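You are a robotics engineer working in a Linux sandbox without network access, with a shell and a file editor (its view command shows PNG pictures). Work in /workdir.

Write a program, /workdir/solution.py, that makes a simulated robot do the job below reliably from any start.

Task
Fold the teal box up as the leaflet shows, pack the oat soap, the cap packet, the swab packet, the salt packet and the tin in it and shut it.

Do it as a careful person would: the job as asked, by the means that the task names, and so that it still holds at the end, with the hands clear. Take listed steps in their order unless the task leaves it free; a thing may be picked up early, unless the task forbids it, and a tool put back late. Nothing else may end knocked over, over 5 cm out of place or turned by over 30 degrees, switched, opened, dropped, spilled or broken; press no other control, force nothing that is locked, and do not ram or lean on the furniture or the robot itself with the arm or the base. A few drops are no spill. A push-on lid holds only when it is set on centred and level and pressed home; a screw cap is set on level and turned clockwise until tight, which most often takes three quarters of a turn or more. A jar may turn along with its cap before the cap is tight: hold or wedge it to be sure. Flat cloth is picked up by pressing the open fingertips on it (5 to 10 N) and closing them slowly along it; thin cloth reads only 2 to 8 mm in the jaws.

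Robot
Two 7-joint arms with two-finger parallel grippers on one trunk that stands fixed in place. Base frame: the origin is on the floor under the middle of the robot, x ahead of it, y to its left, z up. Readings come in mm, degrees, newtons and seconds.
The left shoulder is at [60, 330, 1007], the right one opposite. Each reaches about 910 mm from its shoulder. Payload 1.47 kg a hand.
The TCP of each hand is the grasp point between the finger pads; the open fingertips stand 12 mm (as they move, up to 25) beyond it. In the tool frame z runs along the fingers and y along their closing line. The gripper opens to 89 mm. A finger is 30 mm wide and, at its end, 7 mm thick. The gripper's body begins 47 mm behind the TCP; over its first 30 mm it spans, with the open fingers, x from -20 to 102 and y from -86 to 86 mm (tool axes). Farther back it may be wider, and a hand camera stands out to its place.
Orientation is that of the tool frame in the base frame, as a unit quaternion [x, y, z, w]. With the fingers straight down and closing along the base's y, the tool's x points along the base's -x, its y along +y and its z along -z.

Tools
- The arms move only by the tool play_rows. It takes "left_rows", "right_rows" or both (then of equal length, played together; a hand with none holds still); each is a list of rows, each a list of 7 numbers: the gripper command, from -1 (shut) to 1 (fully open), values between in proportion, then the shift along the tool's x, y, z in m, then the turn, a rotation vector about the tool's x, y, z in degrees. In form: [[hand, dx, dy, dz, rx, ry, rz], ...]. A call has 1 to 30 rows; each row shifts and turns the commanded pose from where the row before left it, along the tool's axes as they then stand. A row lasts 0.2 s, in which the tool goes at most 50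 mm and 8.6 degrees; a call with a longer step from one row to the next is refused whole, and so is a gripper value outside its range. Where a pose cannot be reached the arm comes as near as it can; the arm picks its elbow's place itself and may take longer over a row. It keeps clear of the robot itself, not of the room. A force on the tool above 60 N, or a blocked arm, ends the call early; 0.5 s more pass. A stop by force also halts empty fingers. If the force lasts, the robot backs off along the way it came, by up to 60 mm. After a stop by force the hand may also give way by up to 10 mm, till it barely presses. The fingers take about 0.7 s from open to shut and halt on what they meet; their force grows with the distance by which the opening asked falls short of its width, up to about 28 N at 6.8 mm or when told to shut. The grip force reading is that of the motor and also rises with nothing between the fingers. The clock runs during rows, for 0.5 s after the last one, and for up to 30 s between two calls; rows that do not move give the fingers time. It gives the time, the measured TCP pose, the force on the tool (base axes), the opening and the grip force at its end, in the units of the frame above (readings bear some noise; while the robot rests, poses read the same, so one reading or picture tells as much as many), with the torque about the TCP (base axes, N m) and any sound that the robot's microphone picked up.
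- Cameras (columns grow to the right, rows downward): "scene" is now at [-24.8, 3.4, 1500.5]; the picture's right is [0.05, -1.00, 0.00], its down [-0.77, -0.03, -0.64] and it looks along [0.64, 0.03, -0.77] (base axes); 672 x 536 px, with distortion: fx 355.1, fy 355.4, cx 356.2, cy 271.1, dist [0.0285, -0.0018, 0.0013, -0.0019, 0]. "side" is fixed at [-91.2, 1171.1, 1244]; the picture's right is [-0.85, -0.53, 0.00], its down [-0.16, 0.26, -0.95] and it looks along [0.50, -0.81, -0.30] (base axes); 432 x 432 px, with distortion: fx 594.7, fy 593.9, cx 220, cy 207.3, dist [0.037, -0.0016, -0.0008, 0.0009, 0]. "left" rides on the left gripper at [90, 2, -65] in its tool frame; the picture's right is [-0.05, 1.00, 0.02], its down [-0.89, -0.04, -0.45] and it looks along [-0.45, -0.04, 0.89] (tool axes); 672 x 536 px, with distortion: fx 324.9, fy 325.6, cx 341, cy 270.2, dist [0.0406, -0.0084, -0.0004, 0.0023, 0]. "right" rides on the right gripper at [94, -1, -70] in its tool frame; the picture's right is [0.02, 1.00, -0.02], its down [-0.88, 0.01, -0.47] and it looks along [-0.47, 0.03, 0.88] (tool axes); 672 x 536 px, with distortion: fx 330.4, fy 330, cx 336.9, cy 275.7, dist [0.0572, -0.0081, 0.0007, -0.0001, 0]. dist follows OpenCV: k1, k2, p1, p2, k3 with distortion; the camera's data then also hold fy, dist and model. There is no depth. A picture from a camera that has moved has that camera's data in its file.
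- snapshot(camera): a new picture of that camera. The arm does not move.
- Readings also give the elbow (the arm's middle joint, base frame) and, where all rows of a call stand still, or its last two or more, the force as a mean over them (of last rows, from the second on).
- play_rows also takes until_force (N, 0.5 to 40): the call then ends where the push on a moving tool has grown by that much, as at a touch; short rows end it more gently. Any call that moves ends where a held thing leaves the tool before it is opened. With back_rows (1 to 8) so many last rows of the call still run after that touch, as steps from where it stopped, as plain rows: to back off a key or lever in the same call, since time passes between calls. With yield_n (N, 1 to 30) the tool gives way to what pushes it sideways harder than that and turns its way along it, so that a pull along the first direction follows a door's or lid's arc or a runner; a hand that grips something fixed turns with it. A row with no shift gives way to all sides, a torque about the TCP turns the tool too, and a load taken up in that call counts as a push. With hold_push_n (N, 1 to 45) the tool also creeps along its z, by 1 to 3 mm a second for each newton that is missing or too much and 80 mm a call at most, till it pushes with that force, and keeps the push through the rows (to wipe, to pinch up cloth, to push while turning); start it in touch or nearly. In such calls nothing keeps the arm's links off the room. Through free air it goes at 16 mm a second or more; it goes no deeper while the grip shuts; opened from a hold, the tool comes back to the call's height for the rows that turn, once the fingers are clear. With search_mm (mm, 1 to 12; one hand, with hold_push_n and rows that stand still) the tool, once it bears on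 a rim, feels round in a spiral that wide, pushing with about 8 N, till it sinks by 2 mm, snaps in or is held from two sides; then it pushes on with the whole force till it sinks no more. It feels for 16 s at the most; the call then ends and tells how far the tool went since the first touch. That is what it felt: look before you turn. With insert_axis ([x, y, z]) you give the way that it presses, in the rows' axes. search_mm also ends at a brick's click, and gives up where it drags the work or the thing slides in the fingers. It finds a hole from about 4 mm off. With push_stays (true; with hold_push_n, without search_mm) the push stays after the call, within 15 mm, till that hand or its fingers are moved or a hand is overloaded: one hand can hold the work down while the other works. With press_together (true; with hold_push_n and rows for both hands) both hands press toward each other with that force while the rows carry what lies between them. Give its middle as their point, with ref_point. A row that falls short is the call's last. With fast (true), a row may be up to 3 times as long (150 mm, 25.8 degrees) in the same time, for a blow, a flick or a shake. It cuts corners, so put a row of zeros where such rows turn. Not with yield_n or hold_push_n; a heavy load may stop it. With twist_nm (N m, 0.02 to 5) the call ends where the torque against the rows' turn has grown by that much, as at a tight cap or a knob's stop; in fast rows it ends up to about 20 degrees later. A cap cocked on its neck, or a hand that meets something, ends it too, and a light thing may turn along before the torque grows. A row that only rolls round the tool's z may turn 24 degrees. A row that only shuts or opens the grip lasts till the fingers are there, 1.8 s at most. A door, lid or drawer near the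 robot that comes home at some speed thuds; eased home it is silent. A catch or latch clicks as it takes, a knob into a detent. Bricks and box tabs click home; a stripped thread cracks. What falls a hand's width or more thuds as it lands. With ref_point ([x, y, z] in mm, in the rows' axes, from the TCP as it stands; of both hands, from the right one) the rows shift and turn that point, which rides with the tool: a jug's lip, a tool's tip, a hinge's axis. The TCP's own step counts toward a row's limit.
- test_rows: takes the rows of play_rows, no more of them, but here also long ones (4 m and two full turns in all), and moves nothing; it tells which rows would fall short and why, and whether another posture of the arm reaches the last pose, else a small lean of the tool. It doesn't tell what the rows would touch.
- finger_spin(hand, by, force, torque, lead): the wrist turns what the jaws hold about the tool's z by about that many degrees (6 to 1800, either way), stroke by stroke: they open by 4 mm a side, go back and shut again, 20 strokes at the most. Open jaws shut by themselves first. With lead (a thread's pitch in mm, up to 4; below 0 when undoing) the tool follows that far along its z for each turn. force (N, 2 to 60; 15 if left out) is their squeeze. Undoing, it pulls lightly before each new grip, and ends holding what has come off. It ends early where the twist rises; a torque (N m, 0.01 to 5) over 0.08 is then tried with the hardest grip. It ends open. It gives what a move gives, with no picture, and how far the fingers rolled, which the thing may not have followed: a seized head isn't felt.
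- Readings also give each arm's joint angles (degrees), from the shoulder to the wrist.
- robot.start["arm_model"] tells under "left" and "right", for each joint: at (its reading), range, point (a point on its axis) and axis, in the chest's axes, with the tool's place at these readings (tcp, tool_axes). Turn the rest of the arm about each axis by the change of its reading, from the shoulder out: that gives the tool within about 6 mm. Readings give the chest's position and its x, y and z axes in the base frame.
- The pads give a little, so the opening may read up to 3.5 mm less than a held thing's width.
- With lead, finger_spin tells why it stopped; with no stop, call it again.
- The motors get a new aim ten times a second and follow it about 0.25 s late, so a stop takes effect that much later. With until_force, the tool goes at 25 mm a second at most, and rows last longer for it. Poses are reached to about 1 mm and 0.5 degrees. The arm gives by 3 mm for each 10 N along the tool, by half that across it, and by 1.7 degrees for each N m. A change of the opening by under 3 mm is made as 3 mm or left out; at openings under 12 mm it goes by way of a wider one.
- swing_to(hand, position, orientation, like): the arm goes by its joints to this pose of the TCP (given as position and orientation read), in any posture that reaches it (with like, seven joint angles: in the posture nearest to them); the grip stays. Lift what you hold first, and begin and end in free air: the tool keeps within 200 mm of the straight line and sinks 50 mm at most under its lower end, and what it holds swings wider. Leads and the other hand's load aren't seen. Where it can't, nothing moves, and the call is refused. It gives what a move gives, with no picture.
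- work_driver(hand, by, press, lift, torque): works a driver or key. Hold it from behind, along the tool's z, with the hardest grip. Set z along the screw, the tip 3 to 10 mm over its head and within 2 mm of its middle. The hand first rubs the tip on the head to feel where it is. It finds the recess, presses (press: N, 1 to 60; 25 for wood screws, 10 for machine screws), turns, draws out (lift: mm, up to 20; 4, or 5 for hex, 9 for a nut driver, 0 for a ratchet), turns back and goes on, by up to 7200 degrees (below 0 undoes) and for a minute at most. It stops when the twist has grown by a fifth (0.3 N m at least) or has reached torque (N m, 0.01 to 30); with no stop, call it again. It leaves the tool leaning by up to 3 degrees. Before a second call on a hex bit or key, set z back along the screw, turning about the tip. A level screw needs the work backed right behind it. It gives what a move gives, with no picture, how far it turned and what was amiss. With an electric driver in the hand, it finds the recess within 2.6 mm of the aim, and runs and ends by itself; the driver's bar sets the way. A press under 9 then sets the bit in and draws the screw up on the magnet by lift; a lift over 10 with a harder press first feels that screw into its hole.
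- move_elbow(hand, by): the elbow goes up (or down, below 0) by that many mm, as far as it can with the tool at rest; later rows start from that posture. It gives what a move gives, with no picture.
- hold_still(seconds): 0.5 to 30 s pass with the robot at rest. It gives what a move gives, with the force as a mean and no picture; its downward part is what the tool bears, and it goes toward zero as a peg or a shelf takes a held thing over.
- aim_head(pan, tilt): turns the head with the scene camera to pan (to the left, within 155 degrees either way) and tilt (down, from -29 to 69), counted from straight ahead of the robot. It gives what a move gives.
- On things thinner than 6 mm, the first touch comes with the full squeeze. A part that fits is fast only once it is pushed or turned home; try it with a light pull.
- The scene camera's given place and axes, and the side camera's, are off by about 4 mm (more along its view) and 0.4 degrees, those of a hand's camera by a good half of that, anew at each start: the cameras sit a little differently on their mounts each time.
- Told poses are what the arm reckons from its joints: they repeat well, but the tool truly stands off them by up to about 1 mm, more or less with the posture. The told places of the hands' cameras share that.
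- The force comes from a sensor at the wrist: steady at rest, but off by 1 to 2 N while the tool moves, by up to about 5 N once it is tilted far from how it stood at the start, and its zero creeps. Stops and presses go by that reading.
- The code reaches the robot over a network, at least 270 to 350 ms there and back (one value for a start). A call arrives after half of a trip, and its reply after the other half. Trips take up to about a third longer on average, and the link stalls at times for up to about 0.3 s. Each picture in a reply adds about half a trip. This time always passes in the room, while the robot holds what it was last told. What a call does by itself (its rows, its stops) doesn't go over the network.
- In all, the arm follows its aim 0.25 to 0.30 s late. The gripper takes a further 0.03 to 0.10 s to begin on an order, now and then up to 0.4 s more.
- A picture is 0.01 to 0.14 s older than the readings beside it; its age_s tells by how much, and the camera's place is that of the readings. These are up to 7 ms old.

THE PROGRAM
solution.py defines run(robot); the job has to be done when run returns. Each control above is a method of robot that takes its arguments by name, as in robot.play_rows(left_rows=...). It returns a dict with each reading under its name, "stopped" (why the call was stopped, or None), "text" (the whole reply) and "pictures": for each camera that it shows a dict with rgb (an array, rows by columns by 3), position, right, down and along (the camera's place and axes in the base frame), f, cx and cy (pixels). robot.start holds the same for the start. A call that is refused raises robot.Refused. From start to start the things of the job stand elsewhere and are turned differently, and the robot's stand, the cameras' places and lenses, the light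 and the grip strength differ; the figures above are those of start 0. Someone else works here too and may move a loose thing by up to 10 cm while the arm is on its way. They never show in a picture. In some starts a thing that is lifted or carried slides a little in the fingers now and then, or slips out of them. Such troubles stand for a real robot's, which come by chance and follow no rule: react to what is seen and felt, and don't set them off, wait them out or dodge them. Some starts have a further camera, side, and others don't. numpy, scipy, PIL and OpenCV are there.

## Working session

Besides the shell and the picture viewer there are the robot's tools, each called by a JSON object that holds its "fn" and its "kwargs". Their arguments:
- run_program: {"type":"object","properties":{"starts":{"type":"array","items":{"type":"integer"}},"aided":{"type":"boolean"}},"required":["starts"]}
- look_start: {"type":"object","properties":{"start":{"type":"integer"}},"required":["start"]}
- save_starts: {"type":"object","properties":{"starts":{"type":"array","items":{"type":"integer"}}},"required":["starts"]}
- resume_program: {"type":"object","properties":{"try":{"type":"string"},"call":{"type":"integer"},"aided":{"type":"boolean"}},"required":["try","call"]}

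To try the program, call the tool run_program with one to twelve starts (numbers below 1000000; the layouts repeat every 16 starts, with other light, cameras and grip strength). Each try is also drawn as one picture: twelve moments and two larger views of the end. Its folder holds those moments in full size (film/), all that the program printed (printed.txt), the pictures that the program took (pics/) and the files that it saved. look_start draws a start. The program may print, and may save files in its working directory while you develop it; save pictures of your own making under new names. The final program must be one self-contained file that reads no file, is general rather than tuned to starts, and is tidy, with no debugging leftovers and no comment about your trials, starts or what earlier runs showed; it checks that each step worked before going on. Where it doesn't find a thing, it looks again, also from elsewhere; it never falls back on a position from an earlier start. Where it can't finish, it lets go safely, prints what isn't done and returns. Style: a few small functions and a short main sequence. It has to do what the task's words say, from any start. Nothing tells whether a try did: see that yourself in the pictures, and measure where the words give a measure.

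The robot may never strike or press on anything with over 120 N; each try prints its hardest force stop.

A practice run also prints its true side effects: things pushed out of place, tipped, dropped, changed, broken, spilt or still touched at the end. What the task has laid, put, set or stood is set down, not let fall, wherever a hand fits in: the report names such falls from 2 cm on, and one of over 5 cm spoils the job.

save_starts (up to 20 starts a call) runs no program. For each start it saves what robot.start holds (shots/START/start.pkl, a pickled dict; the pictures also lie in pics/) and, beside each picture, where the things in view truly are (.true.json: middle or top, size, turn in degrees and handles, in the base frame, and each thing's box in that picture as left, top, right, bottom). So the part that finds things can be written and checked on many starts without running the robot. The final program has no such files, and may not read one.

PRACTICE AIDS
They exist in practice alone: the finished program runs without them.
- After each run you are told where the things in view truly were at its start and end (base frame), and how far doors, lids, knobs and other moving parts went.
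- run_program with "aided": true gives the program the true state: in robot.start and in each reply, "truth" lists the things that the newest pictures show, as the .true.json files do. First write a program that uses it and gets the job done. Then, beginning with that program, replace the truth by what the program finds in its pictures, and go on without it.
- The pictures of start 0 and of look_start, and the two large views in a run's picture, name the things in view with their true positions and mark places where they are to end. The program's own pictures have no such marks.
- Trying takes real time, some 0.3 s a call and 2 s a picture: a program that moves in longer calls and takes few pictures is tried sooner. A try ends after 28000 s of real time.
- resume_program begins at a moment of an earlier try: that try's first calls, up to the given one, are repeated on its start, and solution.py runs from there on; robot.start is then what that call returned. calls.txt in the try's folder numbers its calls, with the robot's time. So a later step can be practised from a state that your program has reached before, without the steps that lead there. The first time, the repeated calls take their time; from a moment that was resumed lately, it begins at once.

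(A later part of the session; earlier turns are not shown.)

```bash
cd /workdir && cat src/3_box.py src/4_table.py
```

```text
# ---------------------------------------------------------------- the box

CARD = 1.6
DESK_HEIGHT = 750           # only where the search begins
Panel = namedtuple('Panel', 'parent hinge out length corners')


def panel(parent, hinge, out, *profile):
    """A panel of the flat blank; its profile is (depth, from, to) from the hinge outward."""
    frame = Frame(vec(*hinge, 0), out)
    corners = [(depth, start, 0) for depth, start, _ in profile] + [(depth, end, 0) for depth, _, end in profile[::-1]]
    return Panel(parent, frame.origin, out, profile[-1][0], frame.world(corners))


def mirrored(right, parent):
    return Panel(parent, right.hinge * (-1, 1, 1), 180 - right.out, right.length, right.corners * (-1, 1, 1))


PANELS = {
    'floor': panel(None, (0, -88.3), 90, (0, -83.4, 83.4), (174.3, -83.4, 83.4)),
    'far side': panel('floor', (83.4, 0), 0, (0, -85.8, 83.6), (53.1, -85.8, 83.6)),
    'far front ear': panel('far side', (83.4, -85.8), -90, (0, 1, 52.4), (38, 1, 52.4), (58.5, 1, 42)),
    'far back ear': panel('far side', (83.4, 83.6), 90, (0, -52.4, -1), (38, -52.4, -1), (58.5, -42, -1)),
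    'front wall': panel('floor', (0, -88.3), -90, (0, -83.4, 83.4), (54, -83.4, 83.4)),
    'wall top': panel('front wall', (0, -142.3), -90, (0, -80.3, 80.3), (4.9, -80.3, 80.3)),
    'inner wall': panel('wall top', (0, -147.2), -90, (0, -80.3, 80.3), (51.5, -78, 78)),
    'back wall': panel('floor', (0, 86), 90, (0, -83.4, 83.4), (54.1, -83.4, 83.4)),
    'lid': panel('back wall', (0, 140.1), 90, (0, -80.3, 80.3), (166.7, -80.3, 80.3)),
    'far wing': panel('lid', (80.3, 0), 0, (0, 146, 301.5), (10, 148, 298), (19, 153, 295), (30, 167, 291),
                      (46.2, 197, 285.5)),
    'flap': panel('lid', (0, 306.8), 90, (0, -75, 75), (46.2, -64, 64)),
}
PANELS.update({name.replace('far', 'near'): mirrored(far, far.parent.replace('far', 'near'))
               for name, far in PANELS.items() if 'far' in name})


def creases(name):
    """The panels whose creases lie between a panel and the floor."""
    return [] if name == 'floor' else [name, *creases(PANELS[name].parent)]


def box_faces(angles, names=PANELS):
    """The corners of the panels, with the creases at these angles."""
    faces = []
    for name in names:
        face = PANELS[name].corners
        for hinged in creases(name):
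            part = PANELS[hinged]
            face = part.hinge + spin(vec(*ray(part.out - 90), 0), angles.get(hinged, 0)).apply(face - part.hinge)
        faces.append(face)
    return faces


def tealness(view):
    teal = view.rgb @ np.float32((-1, .6, .4))
    return np.clip(teal + 15, 0, None) / (np.percentile(teal, 99) + 16)


def find_box(view, frame, angles):
    """The rough place of the box, anywhere on the table, from a single view."""
    lens = view.picture['position'] - frame.origin
    faces = [frame.world(face) - frame.origin for face in box_faces(angles)]
    shadows = [lens + (face - lens) * lens[2] / (lens[2] - face[:, 2:]) for face in faces]
    grid = Frame(frame.origin * UP).grid(np.arange(100, 1100, 6), np.arange(-700, 700, 6))
    scores, turns = match(view.sample(tealness(view), grid), 6, shadows, range(-180, 180, 3), 25)
    spot = best(scores)
    if scores[spot] < .35:
        raise Trouble('the box is not in view')
    return Frame(grid[spot], frame.yaw + turns[spot], frame.flip)


def likeness(view, shapes):
    """For each list of faces: how well the view shows their edges, with teal inside."""
    lines, scores = cv2.GaussianBlur(view.lines(), (0, 0), 1.2), []
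    for faces in shapes:
        inside = view.sample(view.rgb, rim([.85 * face + .15 * face.mean(0) for face in faces], 5)[:1])
        scores.append(view.along(lines, *rim(faces, 3)[:, None]).mean() - np.mean(inside @ (1, -.7, 0) > 15))
    return vec(*scores)


def overflow(views, faces):
    """The teal just outside the faces' silhouette, as a share of that just inside."""
    outer = inner = 1
    for view in views:
        cover, teal = view.cover(faces), tealness(view) > .6
        beyond, within = (cv2.distanceTransform(np.uint8(cover == side), cv2.DIST_L2, 3)[teal] for side in (0, 1))
        outer, inner = outer + np.sum((3 < beyond) & (beyond < 12)), inner + np.sum((0 < within) & (within < 9))
    return outer / inner


class Box:
    """The box on the table: its frame, the angles of its creases and the hands' roles."""

    def __init__(self, rig, site, frame):
        self.rig, self.site, self.frame = rig, site, frame
        self.rear, self.front = rig.arms[::frame.flip]
        self.angles, self.overfold = dict.fromkeys(PANELS, 0), dict.fromkeys(PANELS, 0)

    def pose(self, *details, **more):
        return self.frame.pose(*details, **more)

    def locate(self, leeway=np.inf, misfit=.17):
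        """Fit the frame to what the cameras show now."""
        views, faces = [self.rig.look(camera) for camera in ('scene', 'left', 'right')], box_faces(self.angles)
        frame, agreeing = align(views, [*map(tealness, views)], self.frame, faces)
        if (agreeing < 120 or np.linalg.norm(frame.origin - self.frame.origin) > leeway
                or overflow(views, [*map(frame.world, faces)]) > misfit):
            raise Trouble('the box is not as expected')
        self.frame = frame
        return views

    def overlook(self, **limits):
        """Locate the box with both hands looking in from above its ends."""
        for arm in self.front, self.rear:
            self.stand_by(arm, 0, 215)
        return self.locate(**limits)

    def search(self, name):
        """After a mishap, find the box anew, and the angles of the panel that was in work."""
        self.rig.withdraw()
        self.frame = find_box(self.rig.look('scene'), self.frame, self.angles)
        views = self.overlook(misfit=np.inf)
        for hinged in creases(name if name in PANELS else 'floor')[::-1]:
            self.measure(hinged, views)
        self.locate(misfit=.4)

    def measure(self, name, views):
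        """The angle of a panel's crease that fits the views best."""
        moving, angles = [other for other in PANELS if name in creases(other)], np.arange(-30, 130, 1.5)
        shapes = [[*map(self.frame.world, box_faces({**self.angles, name: angle}, moving))] for angle in angles]
        self.angles[name] = angles[np.argmax(sum(likeness(view, shapes) for view in views))]
        return self.angles[name]

    def check(self, arm, name, wanted, slack=10):
        """Look at a fold from two heights; if it is short, the next try folds it further."""
        views = []
        for height in 110, 170:
            self.lift(arm, height)
            views.append(self.rig.look(arm.name))
        lack = wanted - self.measure(name, views)
        if lack > slack:
            self.overfold[name] += 5 * (lack < 30)
            raise Trouble(f'the {name} sprang back too far')

    def lift(self, arm, height=110):
        arm.rise(self.frame.origin[2] + height)

    def stand_by(self, arm, heading=None, distance=330):
        """Take a hand back to its own end of the box."""
        end = 1 if arm is self.rear else -1
        rest = self.pose((0, 75 + distance * end, 240), tool(90 * end if heading is None else heading))
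        if self.frame.local(arm.where())[2] < 200:
            self.lift(arm, 130)
            arm.follow(arm.moved(rest.point - arm.where(), pace=FAST))
        arm.settle(rest)

    def visit(self, arm, pose, height=110):
        """Come down to a pose from above."""
        self.lift(arm, height)
        arm.follow(*[pose._replace(point=vec(*pose.point[:2], self.frame.origin[2] + level), pace=FAST)
                     for level in (height, height - 30)])
        arm.feel_to(pose)

    def pin(self, arm, x, y, lean=28):
        """Hold the card down with shut fingers, leaning away from the other hand."""
        away = 90 if arm is self.rear else -90
        self.visit(arm, self.pose((x, y, 4), tool(away, lean, away), TOE))
        arm.press(32)
        self.locate(10)


# ---------------------------------------------------------------- the table and the things

LEAFLET = vec((0, 214, 0), (0, -214, 0), (154, -214, 261), (154, 214, 261))
THING_HEIGHT = 19

# A thing's usual size, its tint and how far the light may shift that.
Kind = namedtuple('Kind', 'length width tint spread')
KINDS = {
    'cap packet': Kind(50, 50, (.11, -.12), .13),
    'tin': Kind(45, 45, (.38, -.08), .22),
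    'swab packet': Kind(76, 34, (.035, .005), .11),
    'oat soap': Kind(63, 43, (.24, .12), .15),
    'salt packet': Kind(56, 40, (-.015, -.16), .13),
}


def find_table(scene, close_views, blank):
    """A frame on the table's near edge, and how far the table goes to either side."""
    lines = [view.lines() * (cv2.dilate(tealness(view), np.ones((7, 7))) < .5)[..., None]
             for view in (scene, *close_views)]
    finds = []
    for yaw in np.arange(-16, 16, .25):
        frame = Frame((blank.origin[2] - CARD / 2) * UP, yaw)
        depths = np.arange(210, frame.local(blank.world((0, 75, 0)))[0] - 20)
        grid = frame.grid(depths, np.arange(-560, 560, 10))
        seen = [view.along(image, grid, frame.axes[:, 1]).mean(1) for view, image in zip((scene, *close_views), lines)]
        scores = seen[0] * (np.mean(seen[1:], 0).clip(0) + .03)
        finds.append((scores.max(), frame.moved((depths[scores.argmax()], 0, 0))))
    table, edges = max(finds, key=lambda find: find[0])[1], np.linalg.norm(lines[0], axis=2)
    sides = []
    for across in np.arange(-400, -860, -2), np.arange(400, 860, 2):
        lines = np.percentile(scene.sample(edges, table.grid(np.arange(20, 500, 10), across)), 25, 0)
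        sides.append(across[np.argmax(lines > .3 * lines.max() + .7 * np.median(lines[:50]))])
    return table, sides


def find_leaflet(view, table):
    edges, points = cv2.GaussianBlur(view.edges(), (0, 0), 1), rim([LEAFLET], 25)[0]
    places = table.grid(np.arange(260, 520, 5), np.arange(-400, 400, 5)).reshape(-1, 1, 3)
    yaws = np.arange(-30, 31, 1.5)
    turn, place = best([view.sample(edges, places + spin(UP, yaw).apply(points)).mean(1) for yaw in yaws])
    return Frame(places[place, 0], yaws[turn])


Thing = namedtuple('Thing', 'score name frame length width')


def spot_thing(view, name, centre, radius):
    """Where four edges of the thing's size close round its colour, near a point of the table."""
    kind, span, finds = KINDS[name], np.arange(-radius, radius), []
    light = np.log(view.rgb + 20)

    def mean(image, length, width):
        return cv2.blur(image, (int(width) | 1, int(length) | 1))

    for yaw in range(-90, 90, 3):
        grid = Frame(centre, yaw).grid(span, span)
        pixels = view.project(grid + THING_HEIGHT * UP)
        slopes = [np.linalg.norm(slope, axis=2) for slope in np.gradient(pick(light, pixels), axis=(0, 1))]
        straight = .4 if name == 'tin' else .85
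        ends = mean(np.tanh(15 * slopes[0]), 0, straight * kind.width)
        sides = mean(np.tanh(15 * slopes[1]), straight * kind.length, 0)
        tint = mean(pick(view.tint, pixels), .7 * kind.length, .7 * kind.width)
        fullness = np.clip(tint @ kind.tint / np.dot(kind.tint, kind.tint), .6, 1.1)    # bright light pales it
        colour = np.exp(-((tint - fullness[..., None] * kind.tint) ** 2).sum(2) / kind.spread ** 2)
        for scale in np.arange(.9, 1.11, .034):
            long, wide = (round(scale * size / 2) for size in kind[:2])
            scores = colour * (np.roll(ends, long, 0) * np.roll(ends, -long, 0)
                               * np.roll(sides, wide, 1) * np.roll(sides, -wide, 1)) ** .25
            spot = best(scores)
            finds.append(Thing(scores[spot], name, Frame(grid[spot], yaw), scale * kind.length, scale * kind.width))
    return max(finds, key=lambda thing: thing.score)


def find_things(view, grid, hidden):
    """Rough places of the things: printed blobs on a 3 mm grid over the table, told apart by tint."""
    pixels = view.project(grid + THING_HEIGHT / 2 * UP)
    free = pick(cv2.dilate(np.maximum(hidden, tealness(view) > .5), np.ones((3, 3))), pixels) < .1
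    plan = pick(view.rgb, pixels)
    tints = cv2.GaussianBlur(pick(view.tint, pixels), (0, 0), 2)
    plan[~free] = np.median(plan[free], 0)
    change = np.log((plan + 20) / (cv2.medianBlur(np.uint8(plan), 51) + 20.))
    odd = np.tanh(9 * np.linalg.norm(change - .8 * change.mean(2, keepdims=True), axis=2)) * free
    printed = cv2.GaussianBlur(pick(view.edges(), pixels) * free, (0, 0), 5)
    places, costs = [], []
    for _ in range(10):
        blobs = cv2.GaussianBlur(odd, (0, 0), 5, borderType=cv2.BORDER_CONSTANT) * printed ** .7
        spot = best(blobs)
        places.append(grid[spot])
        costs.append([np.linalg.norm(tints[spot] - kind.tint) / kind.spread - 2 * np.log(blobs[spot] + .01)
                      for kind in KINDS.values()])
        odd[np.linalg.norm(grid - grid[spot], axis=2) < 42] = 0
    return dict(zip(KINDS, vec(*places)[linear_sum_assignment(np.transpose(costs))[1]]))
```

```bash
cd /workdir && cat src/5_fold.py
```

```text
# ---------------------------------------------------------------- folding

def slope(out, angle):
    """The direction of a panel that points `out` when flat, folded up by an angle."""
    return vec(*ray(out) * ray(angle)[0], ray(angle)[1])


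def between(start, goal):
    return [start._replace(origin=start.origin + f * (goal.origin - start.origin),
                           yaw=start.yaw + f * (goal.yaw - start.yaw)) for f in np.linspace(0, 1, 15)]


def look_over(box, _):
    box.overlook()


def draw_near(box, name):
    """Drag the box to the station by a side that stands."""
    def grip(frame, gap=0):
        return frame.pose((84.5 * np.sign(PANELS[name].hinge[0]), 30, 30), tool(90), gap=gap)

    arm, station, ends = box.front, box.site.station, vec((0, -150, 0), (0, 310, 0))
    box.overlook()
    for _ in range(4):
        if np.all(abs(station.local(box.frame.world(ends)) - ends) < (7, 20, 9)):
            return
        box.stand_by(box.rear)
        box.visit(arm, grip(box.frame, 36))
        arm.follow(grip(box.frame), dwell=1)
        arm.follow(*map(grip, between(box.frame, station)))
        arm.follow(grip(station, 36), dwell=.6)
        box.frame = station
        box.overlook()
    raise Trouble('the box does not follow the hand')


def side_on(out, corner):
    """The turn that offers a panel the narrow side of the fingers above this corner."""
    return tool(out if corner is HEEL else out + 180, 3, out + 180)


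def catch_edge(arm, outward):
    """Slide the fingers along the table until they push against the card's edge."""
    arm.follow(arm.moved(-5 * UP, pace=3))
    for _ in range(2):
        if arm.force()[2] < 2.5:
            arm.follow(arm.moved(-arm.give(4 * UP) - .5 * UP, pace=3))
    down = 4.5 if arm.force()[2] >= 2.5 else 0    # no table lies under an overhanging edge
    for _ in range(8):
        arm.bear(9.5 * outward + down * UP)
        if arm.force() @ outward - arm.force()[2] > 7.5 - down:
            return
    raise Trouble('the fingers did not catch the edge of the card')


def prise(box, arm, hinge, out, length, corner):
    """Rub a flat panel up by its edge: first a little, which gives a better hold, then far."""
    def rub(a):
        along, across = (box.frame.axes @ slope(out, a + quarter) for quarter in (0, 90))
        return arm.moved(pivot + length * along - arm.give(np.interp(a, (25, 66), (10, 7)) * along - across) - arm.tcp)

    def beside(a, clear=14):
        return box.pose(hinge + (length + clear) * slope(out, a), side_on(out, corner), corner)

    box.visit(arm, beside(3, 7))
    outward = box.frame.axes @ slope(out, 0)
    for angle in 17, 66:
        catch_edge(arm, outward)
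        pivot = arm.tcp + arm.give(arm.force()) - length * outward
        arm.follow(*map(rub, (0, 3, *steps(7, angle, 7))), dwell=.6)
        arm.follow(*map(beside, steps(angle, 8, 25)), beside(3, 4))


def push_over(box, arm, hinge, out, length, corner, angle, dwell):
    """Fold a half raised panel on from outside, far enough to make up for its springing back."""
    def pose(a, clear=0):
        reach = length * slope(out, a) - 14 * UP if a <= 90 else (length - 14) * slope(out, a) + 1.5 * UP
        return box.pose(hinge + reach + clear * slope(out, 0), side_on(out, corner), corner)

    arm.follow(pose(22, 16), *map(pose, steps(22, angle, 8)), dwell=dwell)
    arm.follow(*map(pose, steps(angle, .43 * angle, 12)))


# Where the card is pinned, where along the crease it is prised and pushed, how far, and where it is to rest.
FOLDS = {
    'near side': ((60, 55), 50, -20, 158, 90),
    'far side': ((-55, 55), 50, -20, 158, 90),
    'far wing': ((-55, 236), 242, 279, 166, 97),
    'near wing': ((55, 236), 242, 279, 166, 97),
    'flap': ((0, 228), 0, 0, 94, 50),
}


def fold_up(box, name):
    part, (pinned, prised, pushed, angle, rest) = PANELS[name], FOLDS[name]
    worker, helper, end = (box.front, box.rear, -1) if 'side' in name else (box.rear, box.front, 1)
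    corner, dwell = (HEEL, 1) if name == 'flap' else (TOE, 4.5)
    box.stand_by(worker, {0: -125 * end, 90: 90, 180: 0}[part.out])
    box.pin(helper, *pinned)
    if box.angles[name] < 22:
        prise(box, worker, part.hinge + (0, prised, 0), part.out, part.length, corner)
        box.angles[name] = 32
        box.locate(15, np.inf)
    else:
        box.visit(worker, box.pose(part.hinge + (0, pushed, 8) + 68 * slope(part.out, 0), side_on(part.out, corner), corner))
    push_over(box, worker, part.hinge + (0, pushed, 0), part.out, part.length, corner, angle + box.overfold[name], dwell)
    box.angles.update({ear: -20 for ear in PANELS if PANELS[ear].parent == name})    # the floor bends them back
    box.check(worker, name, rest)


def fold_in(box, name):
    """Sweep an ear inward, low and near its tip so that its side wall stays up."""
    def pose(a, clear=0):
        along, inward = ray(a)
        reach = (side * (.6 - 43 * inward + 8 * np.clip(4 * along, -1, 1) + clear), end * (43 * along + 15), 9)
        return box.pose(part.hinge + reach, tool(part.out))

    part = PANELS[name]
    side, end = np.sign(part.hinge[:2])
    worker, helper = (box.rear, box.front)[::int(end)]
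    if helper.force()[2] < 15:
        box.stand_by(worker)
        box.pin(helper, 0, -45 * end, 22)
    angle = 155 + 3 * end + box.overfold[name]
    box.visit(worker, pose(0, 52))
    worker.follow(*map(pose, steps(0, angle, 12)), dwell=2.4)
    worker.follow(*map(pose, steps(angle, 55, 15)), box.pose((0, 155 * end, 60), tool(part.out), pace=25))
    box.check(worker, name, 87)


def square_up(box, name):
    """Stand a side upright again after its ears have pulled it outward."""
    away, upright = (box.pose((x * np.sign(PANELS[name].hinge[0]), 40, 30), tool(90, 15, 90)) for x in (135, 92))
    if box.front.force()[2] < 15:
        box.pin(box.front, 0, -45, 22)
    box.visit(box.rear, away)
    box.rear.follow(upright, dwell=.4)
    box.rear.follow(away)
    box.check(box.rear, name, 90, 7)


def over_front(box, way):
    """Poses over the front panels, from (y, z, lean) of the fingers' leading edge."""
    return [box.pose((0, y, z), tool(-90, lean, -90), HEEL, pace=7) for y, z, lean in way]


def pin_for_front(box):
    if box.rear.force()[2] < 15:
        box.stand_by(box.front)
        box.pin(box.rear, 0, 55, 25)


def wedge_up(box, name):
    """Prise the inner wall up, then get under it and drive the front wall up with it."""
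    wedge = (-210, 13, 24), (-172, 13, 24), (-161, 34, 28), (-138, 60, 28), (-108, 73, 28), (-81, 74, 25), (-66, 71, 15)
    pin_for_front(box)
    if sum(map(box.angles.get, creases(name))) < 20:
        prise(box, box.front, vec(0, -146, 0), -90, 51.5, HEEL)
    else:
        box.visit(box.front, *over_front(box, wedge[:1]))
    box.front.follow(*over_front(box, wedge), dwell=1)
    box.front.follow(*over_front(box, [(-90, 85, 20), (-160, 80, 20)]))
    box.angles.update({'wall top': 0, name: 29})
    box.check(box.front, 'front wall', 44, 15)


def crease(box, name):
    """Press on the ridge, and towards the ears, until the narrow top of the double wall lies over."""
    way = (-145, 56, 20), (-128, 57, 20), (-103, 67, 20), (-80, 67, 15), (-76, 60.5, 2)
    arm = box.front
    pin_for_front(box)
    box.visit(arm, *over_front(box, [(-160, 60, 20)]))
    arm.follow(*over_front(box, way))
    for newtons in 9, 12, 22, 28:
        arm.bear(newtons * box.frame.axes @ (0, -.42, 1), dwell=.4)
    for _ in range(8):
        ridge = arm.where()[2]
        arm.bear(36 * box.frame.axes @ (0, -.3, 1), dwell=4)
        if arm.where()[2] > ridge - .25:
            break
    if not 51 < box.frame.local(arm.where())[2] < 56.5:
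        raise Trouble(f'the {name} did not give way')
    box.angles.update({name: 52, 'inner wall': 25})
    box.check(arm, 'front wall', 50, 15)


def roll_over(box, name):
    """Close the open jaws over the double wall, which rolls the inner wall down, and press its tabs home."""
    def pose(wall, depth, lean, gap):
        point = PANELS['front wall'].hinge + (54 - depth) * slope(-90, wall) + slope(-90, wall - 90)
        return box.pose(point, tool(0, lean, -90), vec(0, max(gap, 6) / 2, finger_length(gap)), gap)

    def press_home(*forces):
        for newtons in forces:
            if not box.rig.clicks:
                arm.bear(newtons * UP, dwell=2)

    way = (30, 0, 40, 80), (55, 12, 45, 80), (88, 12, 45, 80), (89, 14, 45, 55), (90, 34, 45, 52), \
        (90, 38, 35, 40), (90, 38, 17, 28), (90, 42, 6, 16), (90, 44, 0, 16)
    arm = box.front
    pin_for_front(box)
    box.visit(arm, pose(*way[0]), 130)
    arm.follow(*[pose(*row) for row in blend(way, 5)])
    for _ in range(8):
        if arm.read('finger_gap') > 7:    # the tabs scrape over the floor
            arm.follow(pose(90, 44, 0, 0), dwell=2.4)
    press_home(20, 30, 36, 40)
    arm.follow(arm.moved(arm.give(arm.force()), pace=4))
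    arm.follow(arm.moved(gap=24), dwell=.6)
    box.angles.update({'wall top': 90, name: 90})
    box.check(arm, 'front wall', 90)
    box.visit(arm, box.pose((0, -86, 60), tool(-90)))
    press_home(15, 25, 35, 40, 40, 40)
    if not box.rig.clicks:
        raise Trouble('the tabs did not click home')


def hold_ridge(box, newtons):
    box.visit(box.front, box.pose((0, -91, 59), tool(-90, 30, -90)))
    box.front.press(newtons)
    box.locate(8)


def behind_lid(box, way):
    """Poses behind the lid, from (angle, distance, lean) about the back wall's crease."""
    return [box.pose(PANELS['back wall'].hinge + distance * slope(90, angle), tool(90, lean, 90), HEEL, pace=14)
            for angle, distance, lean in way]


UNDER_LID = (32, 300, 28), (8, 270, 28), (7, 205, 28), (25, 185, 40), (50, 170, 50), (75, 160, 40)


def swing_up(box, name):
    """Crease the back wall by swinging the lid on its near wing, then push it upright."""
    def grip(angle, gap=0, up=0):
        swing = spin((1, 0, 0), angle)
        return box.pose(PANELS['back wall'].hinge + swing.apply((-78.5, 129, 18 + up)),
                        swing * spin((0, 1, 0), 6) * tool(90, 24, 90), gap=gap)

    arm, start = box.rear, max(box.angles[name], 0)
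    box.stand_by(arm)
    hold_ridge(box, 15)
    box.visit(arm, grip(start, 36), 110 + 3 * start)
    arm.follow(grip(start), dwell=1)
    arm.follow(*map(grip, steps(start, 70, 4)), dwell=2)
    arm.follow(*map(grip, steps(70, 27, 4)))
    arm.follow(grip(27, 36), dwell=1)
    arm.follow(grip(27, 36, 50), *behind_lid(box, [(50, 270, 10), *UNDER_LID, (97, 160, 20)]), dwell=3)
    arm.follow(*behind_lid(box, [(70, 170, 40), (45, 190, 45), (22, 215, 35), (22, 290, 30)]))
    box.angles[name] = 32
    if box.measure(name, box.overlook(misfit=np.inf)) < 20:
        raise Trouble(f'the {name} sprang back too far')


def on_lid(angle, along, inside, wall=90):
    """A point by the lid, which has swung by an angle from lying flat."""
    return PANELS['back wall'].hinge + 54 * slope(90, wall) + along * slope(90, angle) + inside * slope(90, angle + 90)


def shut(box, name):
    """Push the lid over, steer its flap in behind the front wall, and press it down."""
    def push(angle, along, lean):
        return box.pose(on_lid(angle, along, -1), tool(90, lean, 90), HEEL, pace=8)

    def steer(angle, flap, wall=90):
        return box.pose(on_lid(angle, *((166.7, 0) + 32 * ray(flap) + ray(flap - 90)), wall), tool(-90, 8, -90), HEEL)

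    def back_stop(y, z):
        return box.pose((0, y, z), tool(90, 5, 90), HEEL, pace=20)

    rear, front = box.rear, box.front
    box.stand_by(rear)
    hold_ridge(box, 10)
    rear.follow(*behind_lid(box, [*UNDER_LID, (90, 160, 25)]),
                *[push(a, 97 + a / 10, 25) for a in steps(90, 149, 4)])
    front.follow(front.moved(front.give(1.3 * front.force()), pace=6), box.pose((0, -160, 75), tool(-90, 30, -90)),
                 box.pose((0, -160, 160), tool(-90, 8, -90), pace=25), *[steer(150, a) for a in steps(20, 76, 10)])
    rear.follow(box.pose((0, 30, 125), tool(90, 25, 90), HEEL, pace=20), back_stop(108, 100), back_stop(108, 44),
                back_stop(89, 44)._replace(pace=5))
    way = (150, 76, 90), (152, 90, 88), (156, 100, 88), (162, 100, 88), (167, 98, 88)
    front.follow(*[steer(*row) for row in blend(way, 5)])
    rear.follow(back_stop(98, 44), back_stop(98, 95), *[push(a, 100, 10) for a in steps(158, 167, 3)])
    front.follow(front.moved(box.frame.axes @ (0, -60, 10)))
    rear.follow(*[push(a, 102, np.interp(a, (167, 178), (10, 0))) for a in steps(167, 181, 2)], dwell=3)
    rear.follow(rear.moved(30 * UP, pace=4))
    box.lift(rear, 200)
    box.angles.update(dict.fromkeys(PANELS, 90))
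    if box.measure(name, box.overlook()) < 84:
        raise Trouble(f'the {name} sprang open again')
```

```bash
cd /workdir && cat src/6_pack.py src/7_main.py; cat dev/shim.py
```

```text
# ---------------------------------------------------------------- picking and placing

Site = namedtuple('Site', 'table sides leaflet station places')

# Where each thing goes in the box: x, y, and whether the jaws take it by its ends.
SLOTS = {'cap packet': (-35, 50, False), 'tin': (36, 50, False), 'swab packet': (0, -28, False),
         'oat soap': (-48, -26, True), 'salt packet': (47, -26, True)}


def hand_shape(gap):
    """Points on the edges of the hand and its camera, in the tool frame."""
    finger, knuckle = gap / 2, 52 + .38 * gap
    flank = vec((15, finger + 7, 24), (15, finger + 12, 14), (15, finger + 12, -13), (15, knuckle, -36),
                (22, knuckle, -65), (45, 40, -85), (40, 40, -260))
    flank = np.vstack([flank, flank[::-1] * (-1, 1, 1)])
    camera = vec((30, 23, -60), (110, 23, -58), (121, 23, -80), (40, 23, -110))
    return rim([shape * (1, side, 1) for shape in (flank, camera) for side in (1, -1)], 8)[0]


def search_table(box):
    """Rough places of all the things, from the head's camera."""
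    box.rig.withdraw()
    scene, (table, (right, left), leaflet, *_) = box.rig.look('scene'), box.site
    hidden = scene.cover([leaflet.world(LEAFLET), leaflet.world(LEAFLET * (1.25, 1, 0))])
    return find_things(scene, table.grid(np.arange(6, 600, 3), np.arange(right + 20, left - 20, 3)), hidden)


def look_down_at(rig, place):
    """The arm on that side, and its camera's view of the place from above."""
    arm, other = rig.arms[::1 if place[1] > 0 else -1]
    other.park()
    offset = (place - arm.shoulder)[:2]
    heading = bearing(offset) + arm.side * np.interp(np.linalg.norm(offset), (350, 550), (80, 0))
    arm.settle(Pose(place + 400 * UP, tool(heading, LENS_TILT, heading + 180), LENS))
    arm.follow(arm.moved(gap=89))
    return arm, rig.look(arm.name)


def likely_places(box, name):
    yield box.site.places[name]
    yield search_table(box)[name]
    yield box.frame.origin
    yield from box.site.table.grid((110, 270), np.arange(-500, 501, 200)).reshape(-1, 3)


def find_thing(box, name):
    """The arm that is over the thing, the thing and its neighbours."""
    for place in likely_places(box, name):
        for _ in range(2):
            arm, view = look_down_at(box.rig, place)
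            thing = spot_thing(view, name, place, 170)
            if thing.score < .58:
                break
            if np.linalg.norm(thing.frame.origin - place) < 50:
                others = [spot_thing(view, other, at, 80) for other, at in box.site.places.items()
                          if other != name and np.linalg.norm(at - place) < 200]
                box.site.places[name] = thing.frame.origin
                return arm, thing, [other for other in others if other.score > .4]
            place = thing.frame.origin
    raise Trouble(f'the {name} is nowhere to be seen')


def obstacles(box, others):
    leaflet = box.site.leaflet
    faces = [leaflet.world(LEAFLET * (1, share, 1)) for share in np.linspace(.04, 1, 13)]
    faces += [leaflet.world([(0, y, 0), (154, y, 261), (193, y, 0)]) for y in (-170, 170)]
    faces += [other.frame.world(rectangle(other.length, other.width) + z * UP) for other in others for z in (8, 19)]
    walls = rim(box_faces(box.angles), 5)[0]
    return KDTree(np.vstack([rim(faces, 5)[0], box.frame.world(walls[walls[:, 2] > 5])]))


def choose_grasp(arm, thing, around):
    """The best grasp and the width that it meets: upright and as the slot asks, if room and reach allow."""
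    options = []
    for quarter in range(0, 360, 15 if thing.name == 'tin' else 90):
        ends = quarter % 180 == 90 and thing.length > thing.width
        width = thing.length if ends else thing.width
        heading, gap = thing.frame.yaw + quarter, min(width + 22, 89)
        if abs(nearest(heading - bearing(thing.frame.origin - arm.shoulder) + 10 * arm.side, 0)) > 160:
            continue
        shape = hand_shape(gap)
        for pitch in range(-35, 31, 5):
            turn = tool(heading, pitch, heading)
            grasp = Pose(thing.frame.origin + (4 + (6, 15) @ abs(ray(pitch))) * UP, turn,
                         (finger_length(width) - 6) * UP, gap)
            tcp = grasp.point - turn.apply(grasp.at)
            if arm.stretch(tcp, turn) > 633:
                continue
            swept = np.vstack([tcp + turn.apply(shape - rise * UP) for rise in range(0, 280, 40)])
            room = min(30, around.query(swept, distance_upper_bound=30)[0].min())
            awry = abs(pitch) + 20 * (ends != SLOTS[thing.name][2])
            twist = np.degrees((turn * arm.turn.inv()).magnitude())
            cost = awry + 6 * max(0, 15 - room) + 6 * max(0, width - 72) - room / 10 + twist / 200
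            options.append((cost, grasp, width, awry))
    if not options:
        raise Trouble(f'the {thing.name} is out of reach')
    return min(options, key=lambda option: option[0])[1:]


def pick_up(arm, thing, grasp, width):
    shaft = -grasp.turn.apply(UP)
    arm.follow(*[grasp._replace(point=grasp.point + shaft * rise / shaft[2], pace=FAST) for rise in (280, 150, 55)])
    again = spot_thing(arm.rig.look(arm.name), thing.name, thing.frame.origin, 70)
    if again.score < .45 or np.linalg.norm(again.frame.origin - thing.frame.origin) > 18:
        raise Trouble(f'the {thing.name} has moved')
    arm.feel_to(grasp)
    for gap in np.arange(width - 4, width - 15, -3.5):
        arm.follow(arm.moved(gap=gap), dwell=.8)
        if abs(arm.read('finger_gap') - width) < 10 and arm.read('finger_gap') > gap + 1.5:
            return
    raise Trouble(f'the jaws missed the {thing.name}')


def carry(box, arm, goal):
    """Take what the hand holds over a pose, as low as the box allows."""
    start, table = arm.where(goal.at), box.site.table
    back = table.axes[:, 0] * min(0, 200 - table.local(start)[0])    # away from the leaflet
    walls = box.frame.world(rim(box_faces(box.angles), 10)[0])
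    passed = KDTree(vec(*blend([start, start + back, goal.point], 30))[:, :2]).query(walls[:, :2])[0] < 110
    level = np.max(walls[passed, 2], initial=table.origin[2] + THING_HEIGHT) + 35
    rise = (level - start[2]) * UP
    arm.follow(arm.moved(15 * UP), arm.moved(rise, pace=30), arm.moved(rise + back, pace=30),
               *[goal._replace(point=vec(*goal.point[:2], z), gap=arm.gap, pace=30)
                 for z in (level, min(level, goal.point[2] + 75))])


def set_down(arm, grasp):
    """Lower what the hand still holds until it stands, let go of it and rise."""
    if arm.read('finger_gap') > arm.gap + 1:
        arm.follow(arm.moved((grasp.point[2] - 6 - arm.where(grasp.at)[2]) * UP), until_force=3)
    arm.follow(arm.moved(gap=min(89, arm.read('finger_gap') + 9)), dwell=.8)
    arm.follow(arm.moved(60 * UP))
    arm.rise(CLEAR_HEIGHT)


def outside(frame, points, x, ys):
    """How far points lie outside the strip up to x and between the ys of a frame."""
    local = frame.local(points)
    return np.hypot(np.maximum(abs(local[..., 0]) - x, 0), local[..., 1] - np.clip(local[..., 1], *ys))


def leeway(box, points):
    """How far points are from the work on the blank, on its way to the station and there."""
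    station = box.site.station
    swept = [outside(frame, points, 150, (-215, 370)) for frame in between(box.frame, station)]
    return np.min([outside(box.frame, points, 180, (-40, 70)), *swept, outside(station, points, 180, (-250, 400))], 0)


def spare_spot(box, arm, name):
    table, (right, left), *_, places = box.site
    spots = table.grid(np.arange(70, 260, 10), np.arange(right + 70, left - 70, 10)).reshape(-1, 3)
    reach = np.linalg.norm((spots - arm.shoulder)[:, :2], axis=1)
    apart = np.min([np.linalg.norm(spots - at, axis=1) for other, at in places.items() if other != name], 0)
    free = (leeway(box, spots) > 70) & (300 < reach) & (reach < 690)
    costs = np.linalg.norm(spots - places[name], axis=1) + 10 * np.maximum(0, 130 - apart) + 1e4 * ~free
    return spots[np.argmin(costs)]


def in_slot(box, thing, slack):
    """Whether a thing lies near its slot, and clear of where the lid's wings and flap come down."""
    if outside(box.frame, thing.frame.origin, 83, (-88, 86)) > 30:
        return False
    box.locate()
    middle, period = box.frame.local(thing.frame.origin), 180 if thing.length > thing.width else 90
    askew = 0 if thing.name == 'tin' else nearest(thing.frame.yaw - box.frame.yaw - 90, 0, period)
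    corners = box.frame.moved(middle, 90 + askew).world(rectangle(thing.length, thing.width))
    return (outside(box.frame, corners, 74, (-76, 90)).max() == 0
            and abs(vec(*middle[:2] - SLOTS[thing.name][:2], askew)).max() < slack)


def shift_thing(box, name, placed, slot=None):
    """Move a thing to its slot, or else to a spare spot, until it is seen to be well placed."""
    for _ in range(5):
        arm, thing, others = find_thing(box, name)
        if placed(thing):
            return
        grasp, width, awry = choose_grasp(arm, thing, obstacles(box, others))
        if slot and not awry:
            goal = box.pose((*slot[:2], 11), tool(0 if slot[2] else -90), grasp.at)
        else:
            goal = grasp._replace(point=grasp.point + spare_spot(box, arm, name) - thing.frame.origin)
        try:
            pick_up(arm, thing, grasp, width)
            carry(box, arm, goal)
        finally:
            box.site.places[name] = vec(*arm.where(grasp.at)[:2], box.site.table.origin[2])
            set_down(arm, grasp)
    raise Trouble(f'the {name} could not be put in its place')


def clear_away(box, name):
    shift_thing(box, name, lambda thing: leeway(box, thing.frame.origin) > 50)


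def pack(box, name, slack=9):
    shift_thing(box, name, lambda thing: in_slot(box, thing, slack), SLOTS[name])


def check_on(box, name):
    pack(box, name, np.inf)


# ---------------------------------------------------------------- the job

TRIES = 5


def find_blank(view):
    origin, yaw, _ = find_box(view, Frame(DESK_HEIGHT * UP), {})
    rough = Frame(origin, nearest(yaw, 0, 180), 1 if -90 <= yaw < 90 else -1)
    return align([view], [tealness(view)], rough, box_faces({}), find_height=True)[0]


def feel_card(arm, view, blank):
    """The height of the card's middle, by a touch where nothing lies on it."""
    spots = blank.grid((0,), (0, 70, 140, 210))
    bare = spots[best(view.sample(cv2.blur(np.float32(tealness(view) > .5), (61, 61)), spots).round(1))]
    arm.follow(Pose(bare + 45 * UP, tool(90), pace=FAST))
    if not arm.follow(arm.moved(-80 * UP, pace=3), until_force=3):
        raise Trouble('the fingers did not reach the table')
    height = arm.where()[2] - CARD / 2
    arm.rise(CLEAR_HEIGHT)
    return height


def work_place(table, flip):
    """Along the table's edge, between the arms, with the near panels overhanging."""
    start = table.moved((108, 0, 0))
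    return start.moved((0, -120 * flip - start.origin[1], CARD / 2))._replace(flip=flip)


def survey(rig):
    """Find the blank, take the table's height by touch, and tune the cameras on the blank."""
    rig.withdraw()
    rig.reply = rig.robot.aim_head(pan=0, tilt=52)
    blank, views = find_blank(rig.look('scene')), []
    middle = np.minimum(blank.world((0, 75, 390)), (560, 1e4, 1e4))
    for arm in rig.arms:
        for heading in 90 * arm.side, -90 * arm.side:
            arm.follow(Pose(middle + (0, heading, 0), tool(heading), LENS, 89, FAST))
            views.append(rig.look(arm.name))
        if arm is rig.right:
            height = feel_card(arm, views[-1], blank)
        arm.park()
    scene = rig.look('scene')
    if np.linalg.norm(find_blank(scene).origin - blank.origin) > 12:
        raise Trouble('the blank has moved')
    blank.origin[2] = height
    blank = align([scene, *views], [*map(tealness, [scene, *views])], blank, box_faces({}), rig.camera_errors.values())[0]
    table, sides = find_table(scene, views, blank)
    box = Box(rig, Site(table, sides, find_leaflet(scene, table), work_place(table, blank.flip), {}), blank)
    box.site.places.update(search_table(box))
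    return box


def plan(box):
    """The steps of the job, in the leaflet's order."""
    # The table's edge would catch the fingers where the near side is flush with it.
    flush = abs(box.site.table.local(box.frame.world((-140, 50, 0)))[0]) < 14
    first, second = ('far side', 'near side') if flush else ('near side', 'far side')
    return [*[(clear_away, name) for name in KINDS], (look_over, 'box'),
            (fold_up, first), (draw_near, first), (fold_up, second),
            *[(fold_in, f'{side} {end} ear') for end in ('front', 'back') for side in ('near', 'far')],
            (square_up, 'far side'), (square_up, 'near side'),
            (wedge_up, 'inner wall'), (crease, 'wall top'), (roll_over, 'inner wall'),
            (fold_up, 'far wing'), (fold_up, 'near wing'), (fold_up, 'flap'), (swing_up, 'back wall'),
            *[(step, name) for step in (pack, check_on) for name in SLOTS], (look_over, 'box'), (shut, 'lid')]


def persist(robot, step, recover):
    """Take a step; where it goes wrong, recover and take it anew."""
    for failures in range(TRIES):
        try:
            if failures:
                recover()
            return step()
        except (Trouble, robot.Refused) as trouble:
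            print(f'A step went wrong: {trouble}.')
    raise Trouble(f'{TRIES} tries failed')


def run(robot):
    rig, undone = Rig(robot), [(survey, 'table')]
    try:
        box = persist(robot, partial(survey, rig), rig.withdraw)
        undone = plan(box)
        while undone:
            step, name = undone[0]
            persist(robot, partial(step, box, name), partial(box.search, name))
            undone.pop(0)
        print('The box is folded, packed and shut.')
    except Trouble:
        print('Not done:', ', '.join(f"{step.__name__.replace('_', ' ')} the {name}" for step, name in undone))
    with suppress(Trouble):
        persist(robot, rig.withdraw, rig.wait)

# ===== dev shim
import pickle, traceback, sys, os
np.set_printoptions(suppress=True, precision=1, linewidth=250, legacy='1.25')
LOG = open('log.txt', 'w'); DET = open('detail.txt', 'w'); T = {}; REC = []; G = {}
def note(*a):
    for f in (LOG, DET): print(f"[{G['spy'].n} t{G['spy'].t:.0f}]", *a, file=f, flush=True)
def tname(name):
    far, near = ('right', 'left') if abs(T['teal box']['yaw']) < 90 else ('left', 'right')
    return 'teal box ' + name.replace('far', far).replace('near', near).replace('wing', 'lid wing').replace('flap', 'lid flap')
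def tangles(): return {n: T[tname(n)]['now'] for n in PANELS if T and tname(n) in T}
AB = {'far side': 'fS', 'near side': 'nS', 'far front ear': 'fFE', 'near front ear': 'nFE', 'far back ear': 'fBE', 'near back ear': 'nBE', 'front wall': 'FW', 'wall top': 'WT', 'inner wall': 'IW', 'back wall': 'BW', 'lid': 'LID', 'far wing': 'fW', 'near wing': 'nW', 'flap': 'FL'}
def tstr(fresh=False): return ' '.join(f"{AB[n]}={a:.0f}" + ('' if T[tname(n)]['n'] >= G['spy'].n - 3 else '?') for n, a in tangles().items() if abs(a) > 1.5 and T[tname(n)]['n'] >= G['spy'].n - 3 * (not fresh))
def terr(fr):
    if not T: return fr.origin, round(fr.yaw, 1)
    t = T['teal box']; return fr.local(vec(*t['centre']) + vec(*1.2 * ray(t['yaw'] + 90), 0)), round(nearest(t['yaw'] - fr.yaw, 0, 180), 1), t['tilt']
class Spy:
    def __init__(s, r): s.r, s.n, s.t, s.start, s.Refused = r, 0, 0, r.start, r.Refused; s.take(r.start)
    def take(s, rep):
        s.t = rep.get('t', s.t)
        for t in rep.get('truth', []): T[t['name']] = dict(t, n=s.n)
    def __getattr__(s, k):
        def call(**kw):
            rep = getattr(s.r, k)(**kw); s.n += 1; s.take(rep)
            who = [f.name for f in traceback.extract_stack()[:-1] if f.name not in ('follow', 'run', '<module>', 'call', '<listcomp>', '<lambda>', 'w', '_run_code', '_run_module_as_main')][-2:]
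            if k == 'snapshot':
                p = dict(rep['pictures'][kw['camera']]); p['rgb'] = cv2.imencode('.png', p['rgb'])[1]
                REC.append(dict(n=s.n, who=who, cam=kw['camera'], pic=p, truth=dict(T), box=G.get('box') and (tuple(G['box'].frame), dict(G['box'].angles)), site=G.get('box') and [dict(x) if isinstance(x, dict) else tuple(x) for x in G['box'].site], reply={a: b for a, b in G['rig'].reply.items() if a not in ('pictures', 'truth', 'text')}))
                return rep
            extra = [l for l in rep['text'].split('\n') if not l.startswith(('t:', 'left_', 'right_', 'chest', 'head pan')) and 'joints allow' not in l and 'changed by as much' not in l]
            if extra and k == 'play_rows' and not ('until_force' in kw and rep['stopped']): note('  !!', who, ' '.join(extra)[:260])
            b = G.get('box'); o = ''
            for h in ('left', 'right'):
                if h + '_rows' in kw or kw.get('hand') == h:
                    p = rep[h + '_position'] + Rot.from_quat(rep[h + '_orientation']).apply(TIP); F = vec(*rep[h + '_force'])
                    if b: p, F = b.frame.local(p), F @ b.frame.axes
                    o += f" {h[0].upper()} {p} F{F} g{rep[h + '_finger_gap']:.0f} q{[round(q) for q in rep[h + '_joint angles']]}"
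            if o: print(s.n, f't{s.t:.0f}', '/'.join(who), ' '.join(o.split()), tstr(True), terr(b.frame) if b and T else '', file=DET, flush=True)
            return rep
        return call
def print(*a, **k):
    if 'file' in k: __import__('builtins').print(*a, **k)
    else: note('PRINT', *a, '|', tstr(), sys.exc_info()[2] and [f.name for f in traceback.extract_tb(sys.exc_info()[2]) if f.name != 'w'][1:] or ''); __import__('builtins').print(*a)
def after(owner, name, f):
    g = owner[name] if isinstance(owner, dict) else getattr(owner, name)
    def w(*a, **k):
        r = g(*a, **k); f(r, *a); return r
    w.__name__ = name
    owner.__setitem__(name, w) if isinstance(owner, dict) else setattr(owner, name, w)
GL = globals()
after(GL, 'align', lambda r, v, i, f, *a: G.update(al=(r[1], f.local(r[0].origin)[:2], round(r[0].yaw - f.yaw, 1), 'err', *terr(r[0]))))
after(GL, 'overflow', lambda r, *a: note('locate', round(r, 2), *G['al']))
after(Box, 'measure', lambda r, b, name, v: note('measure', name, r, '|', tstr()))
after(GL, 'find_thing', lambda r, b, name: note('found', name, round(r[1].score, 2), r[1].frame.origin - T[name]['centre'] if T else '', b.frame.local(r[1].frame.origin), round(r[1].frame.yaw - b.frame.yaw)))
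after(GL, 'choose_grasp', lambda r, *a: r[2] and note('grasp awry', round(r[1]), r[2]))
after(GL, 'survey', lambda b, rig: (G.update(box=b), note('survey', b.frame, terr(b.frame), b.site.table)))
after(Rig, '__init__', lambda r, rig, robot: G.update(rig=rig))
_persist, _run = persist, run
def persist(robot, step, recover):
    if hasattr(step, 'func'): note('=====', step.func.__name__, *step.args[1:])
    return _persist(robot, step, recover)
def finish():
    G['rig'].look('scene'); note('END', tstr()); pickle.dump((REC, G['rig'].camera_errors), open('rec.pkl', 'wb'))
def run(robot):
    G['spy'] = robot = Spy(robot)
    try: _run(robot)
    except Exception: note(traceback.format_exc()[-700:], tstr())
    finish()
```

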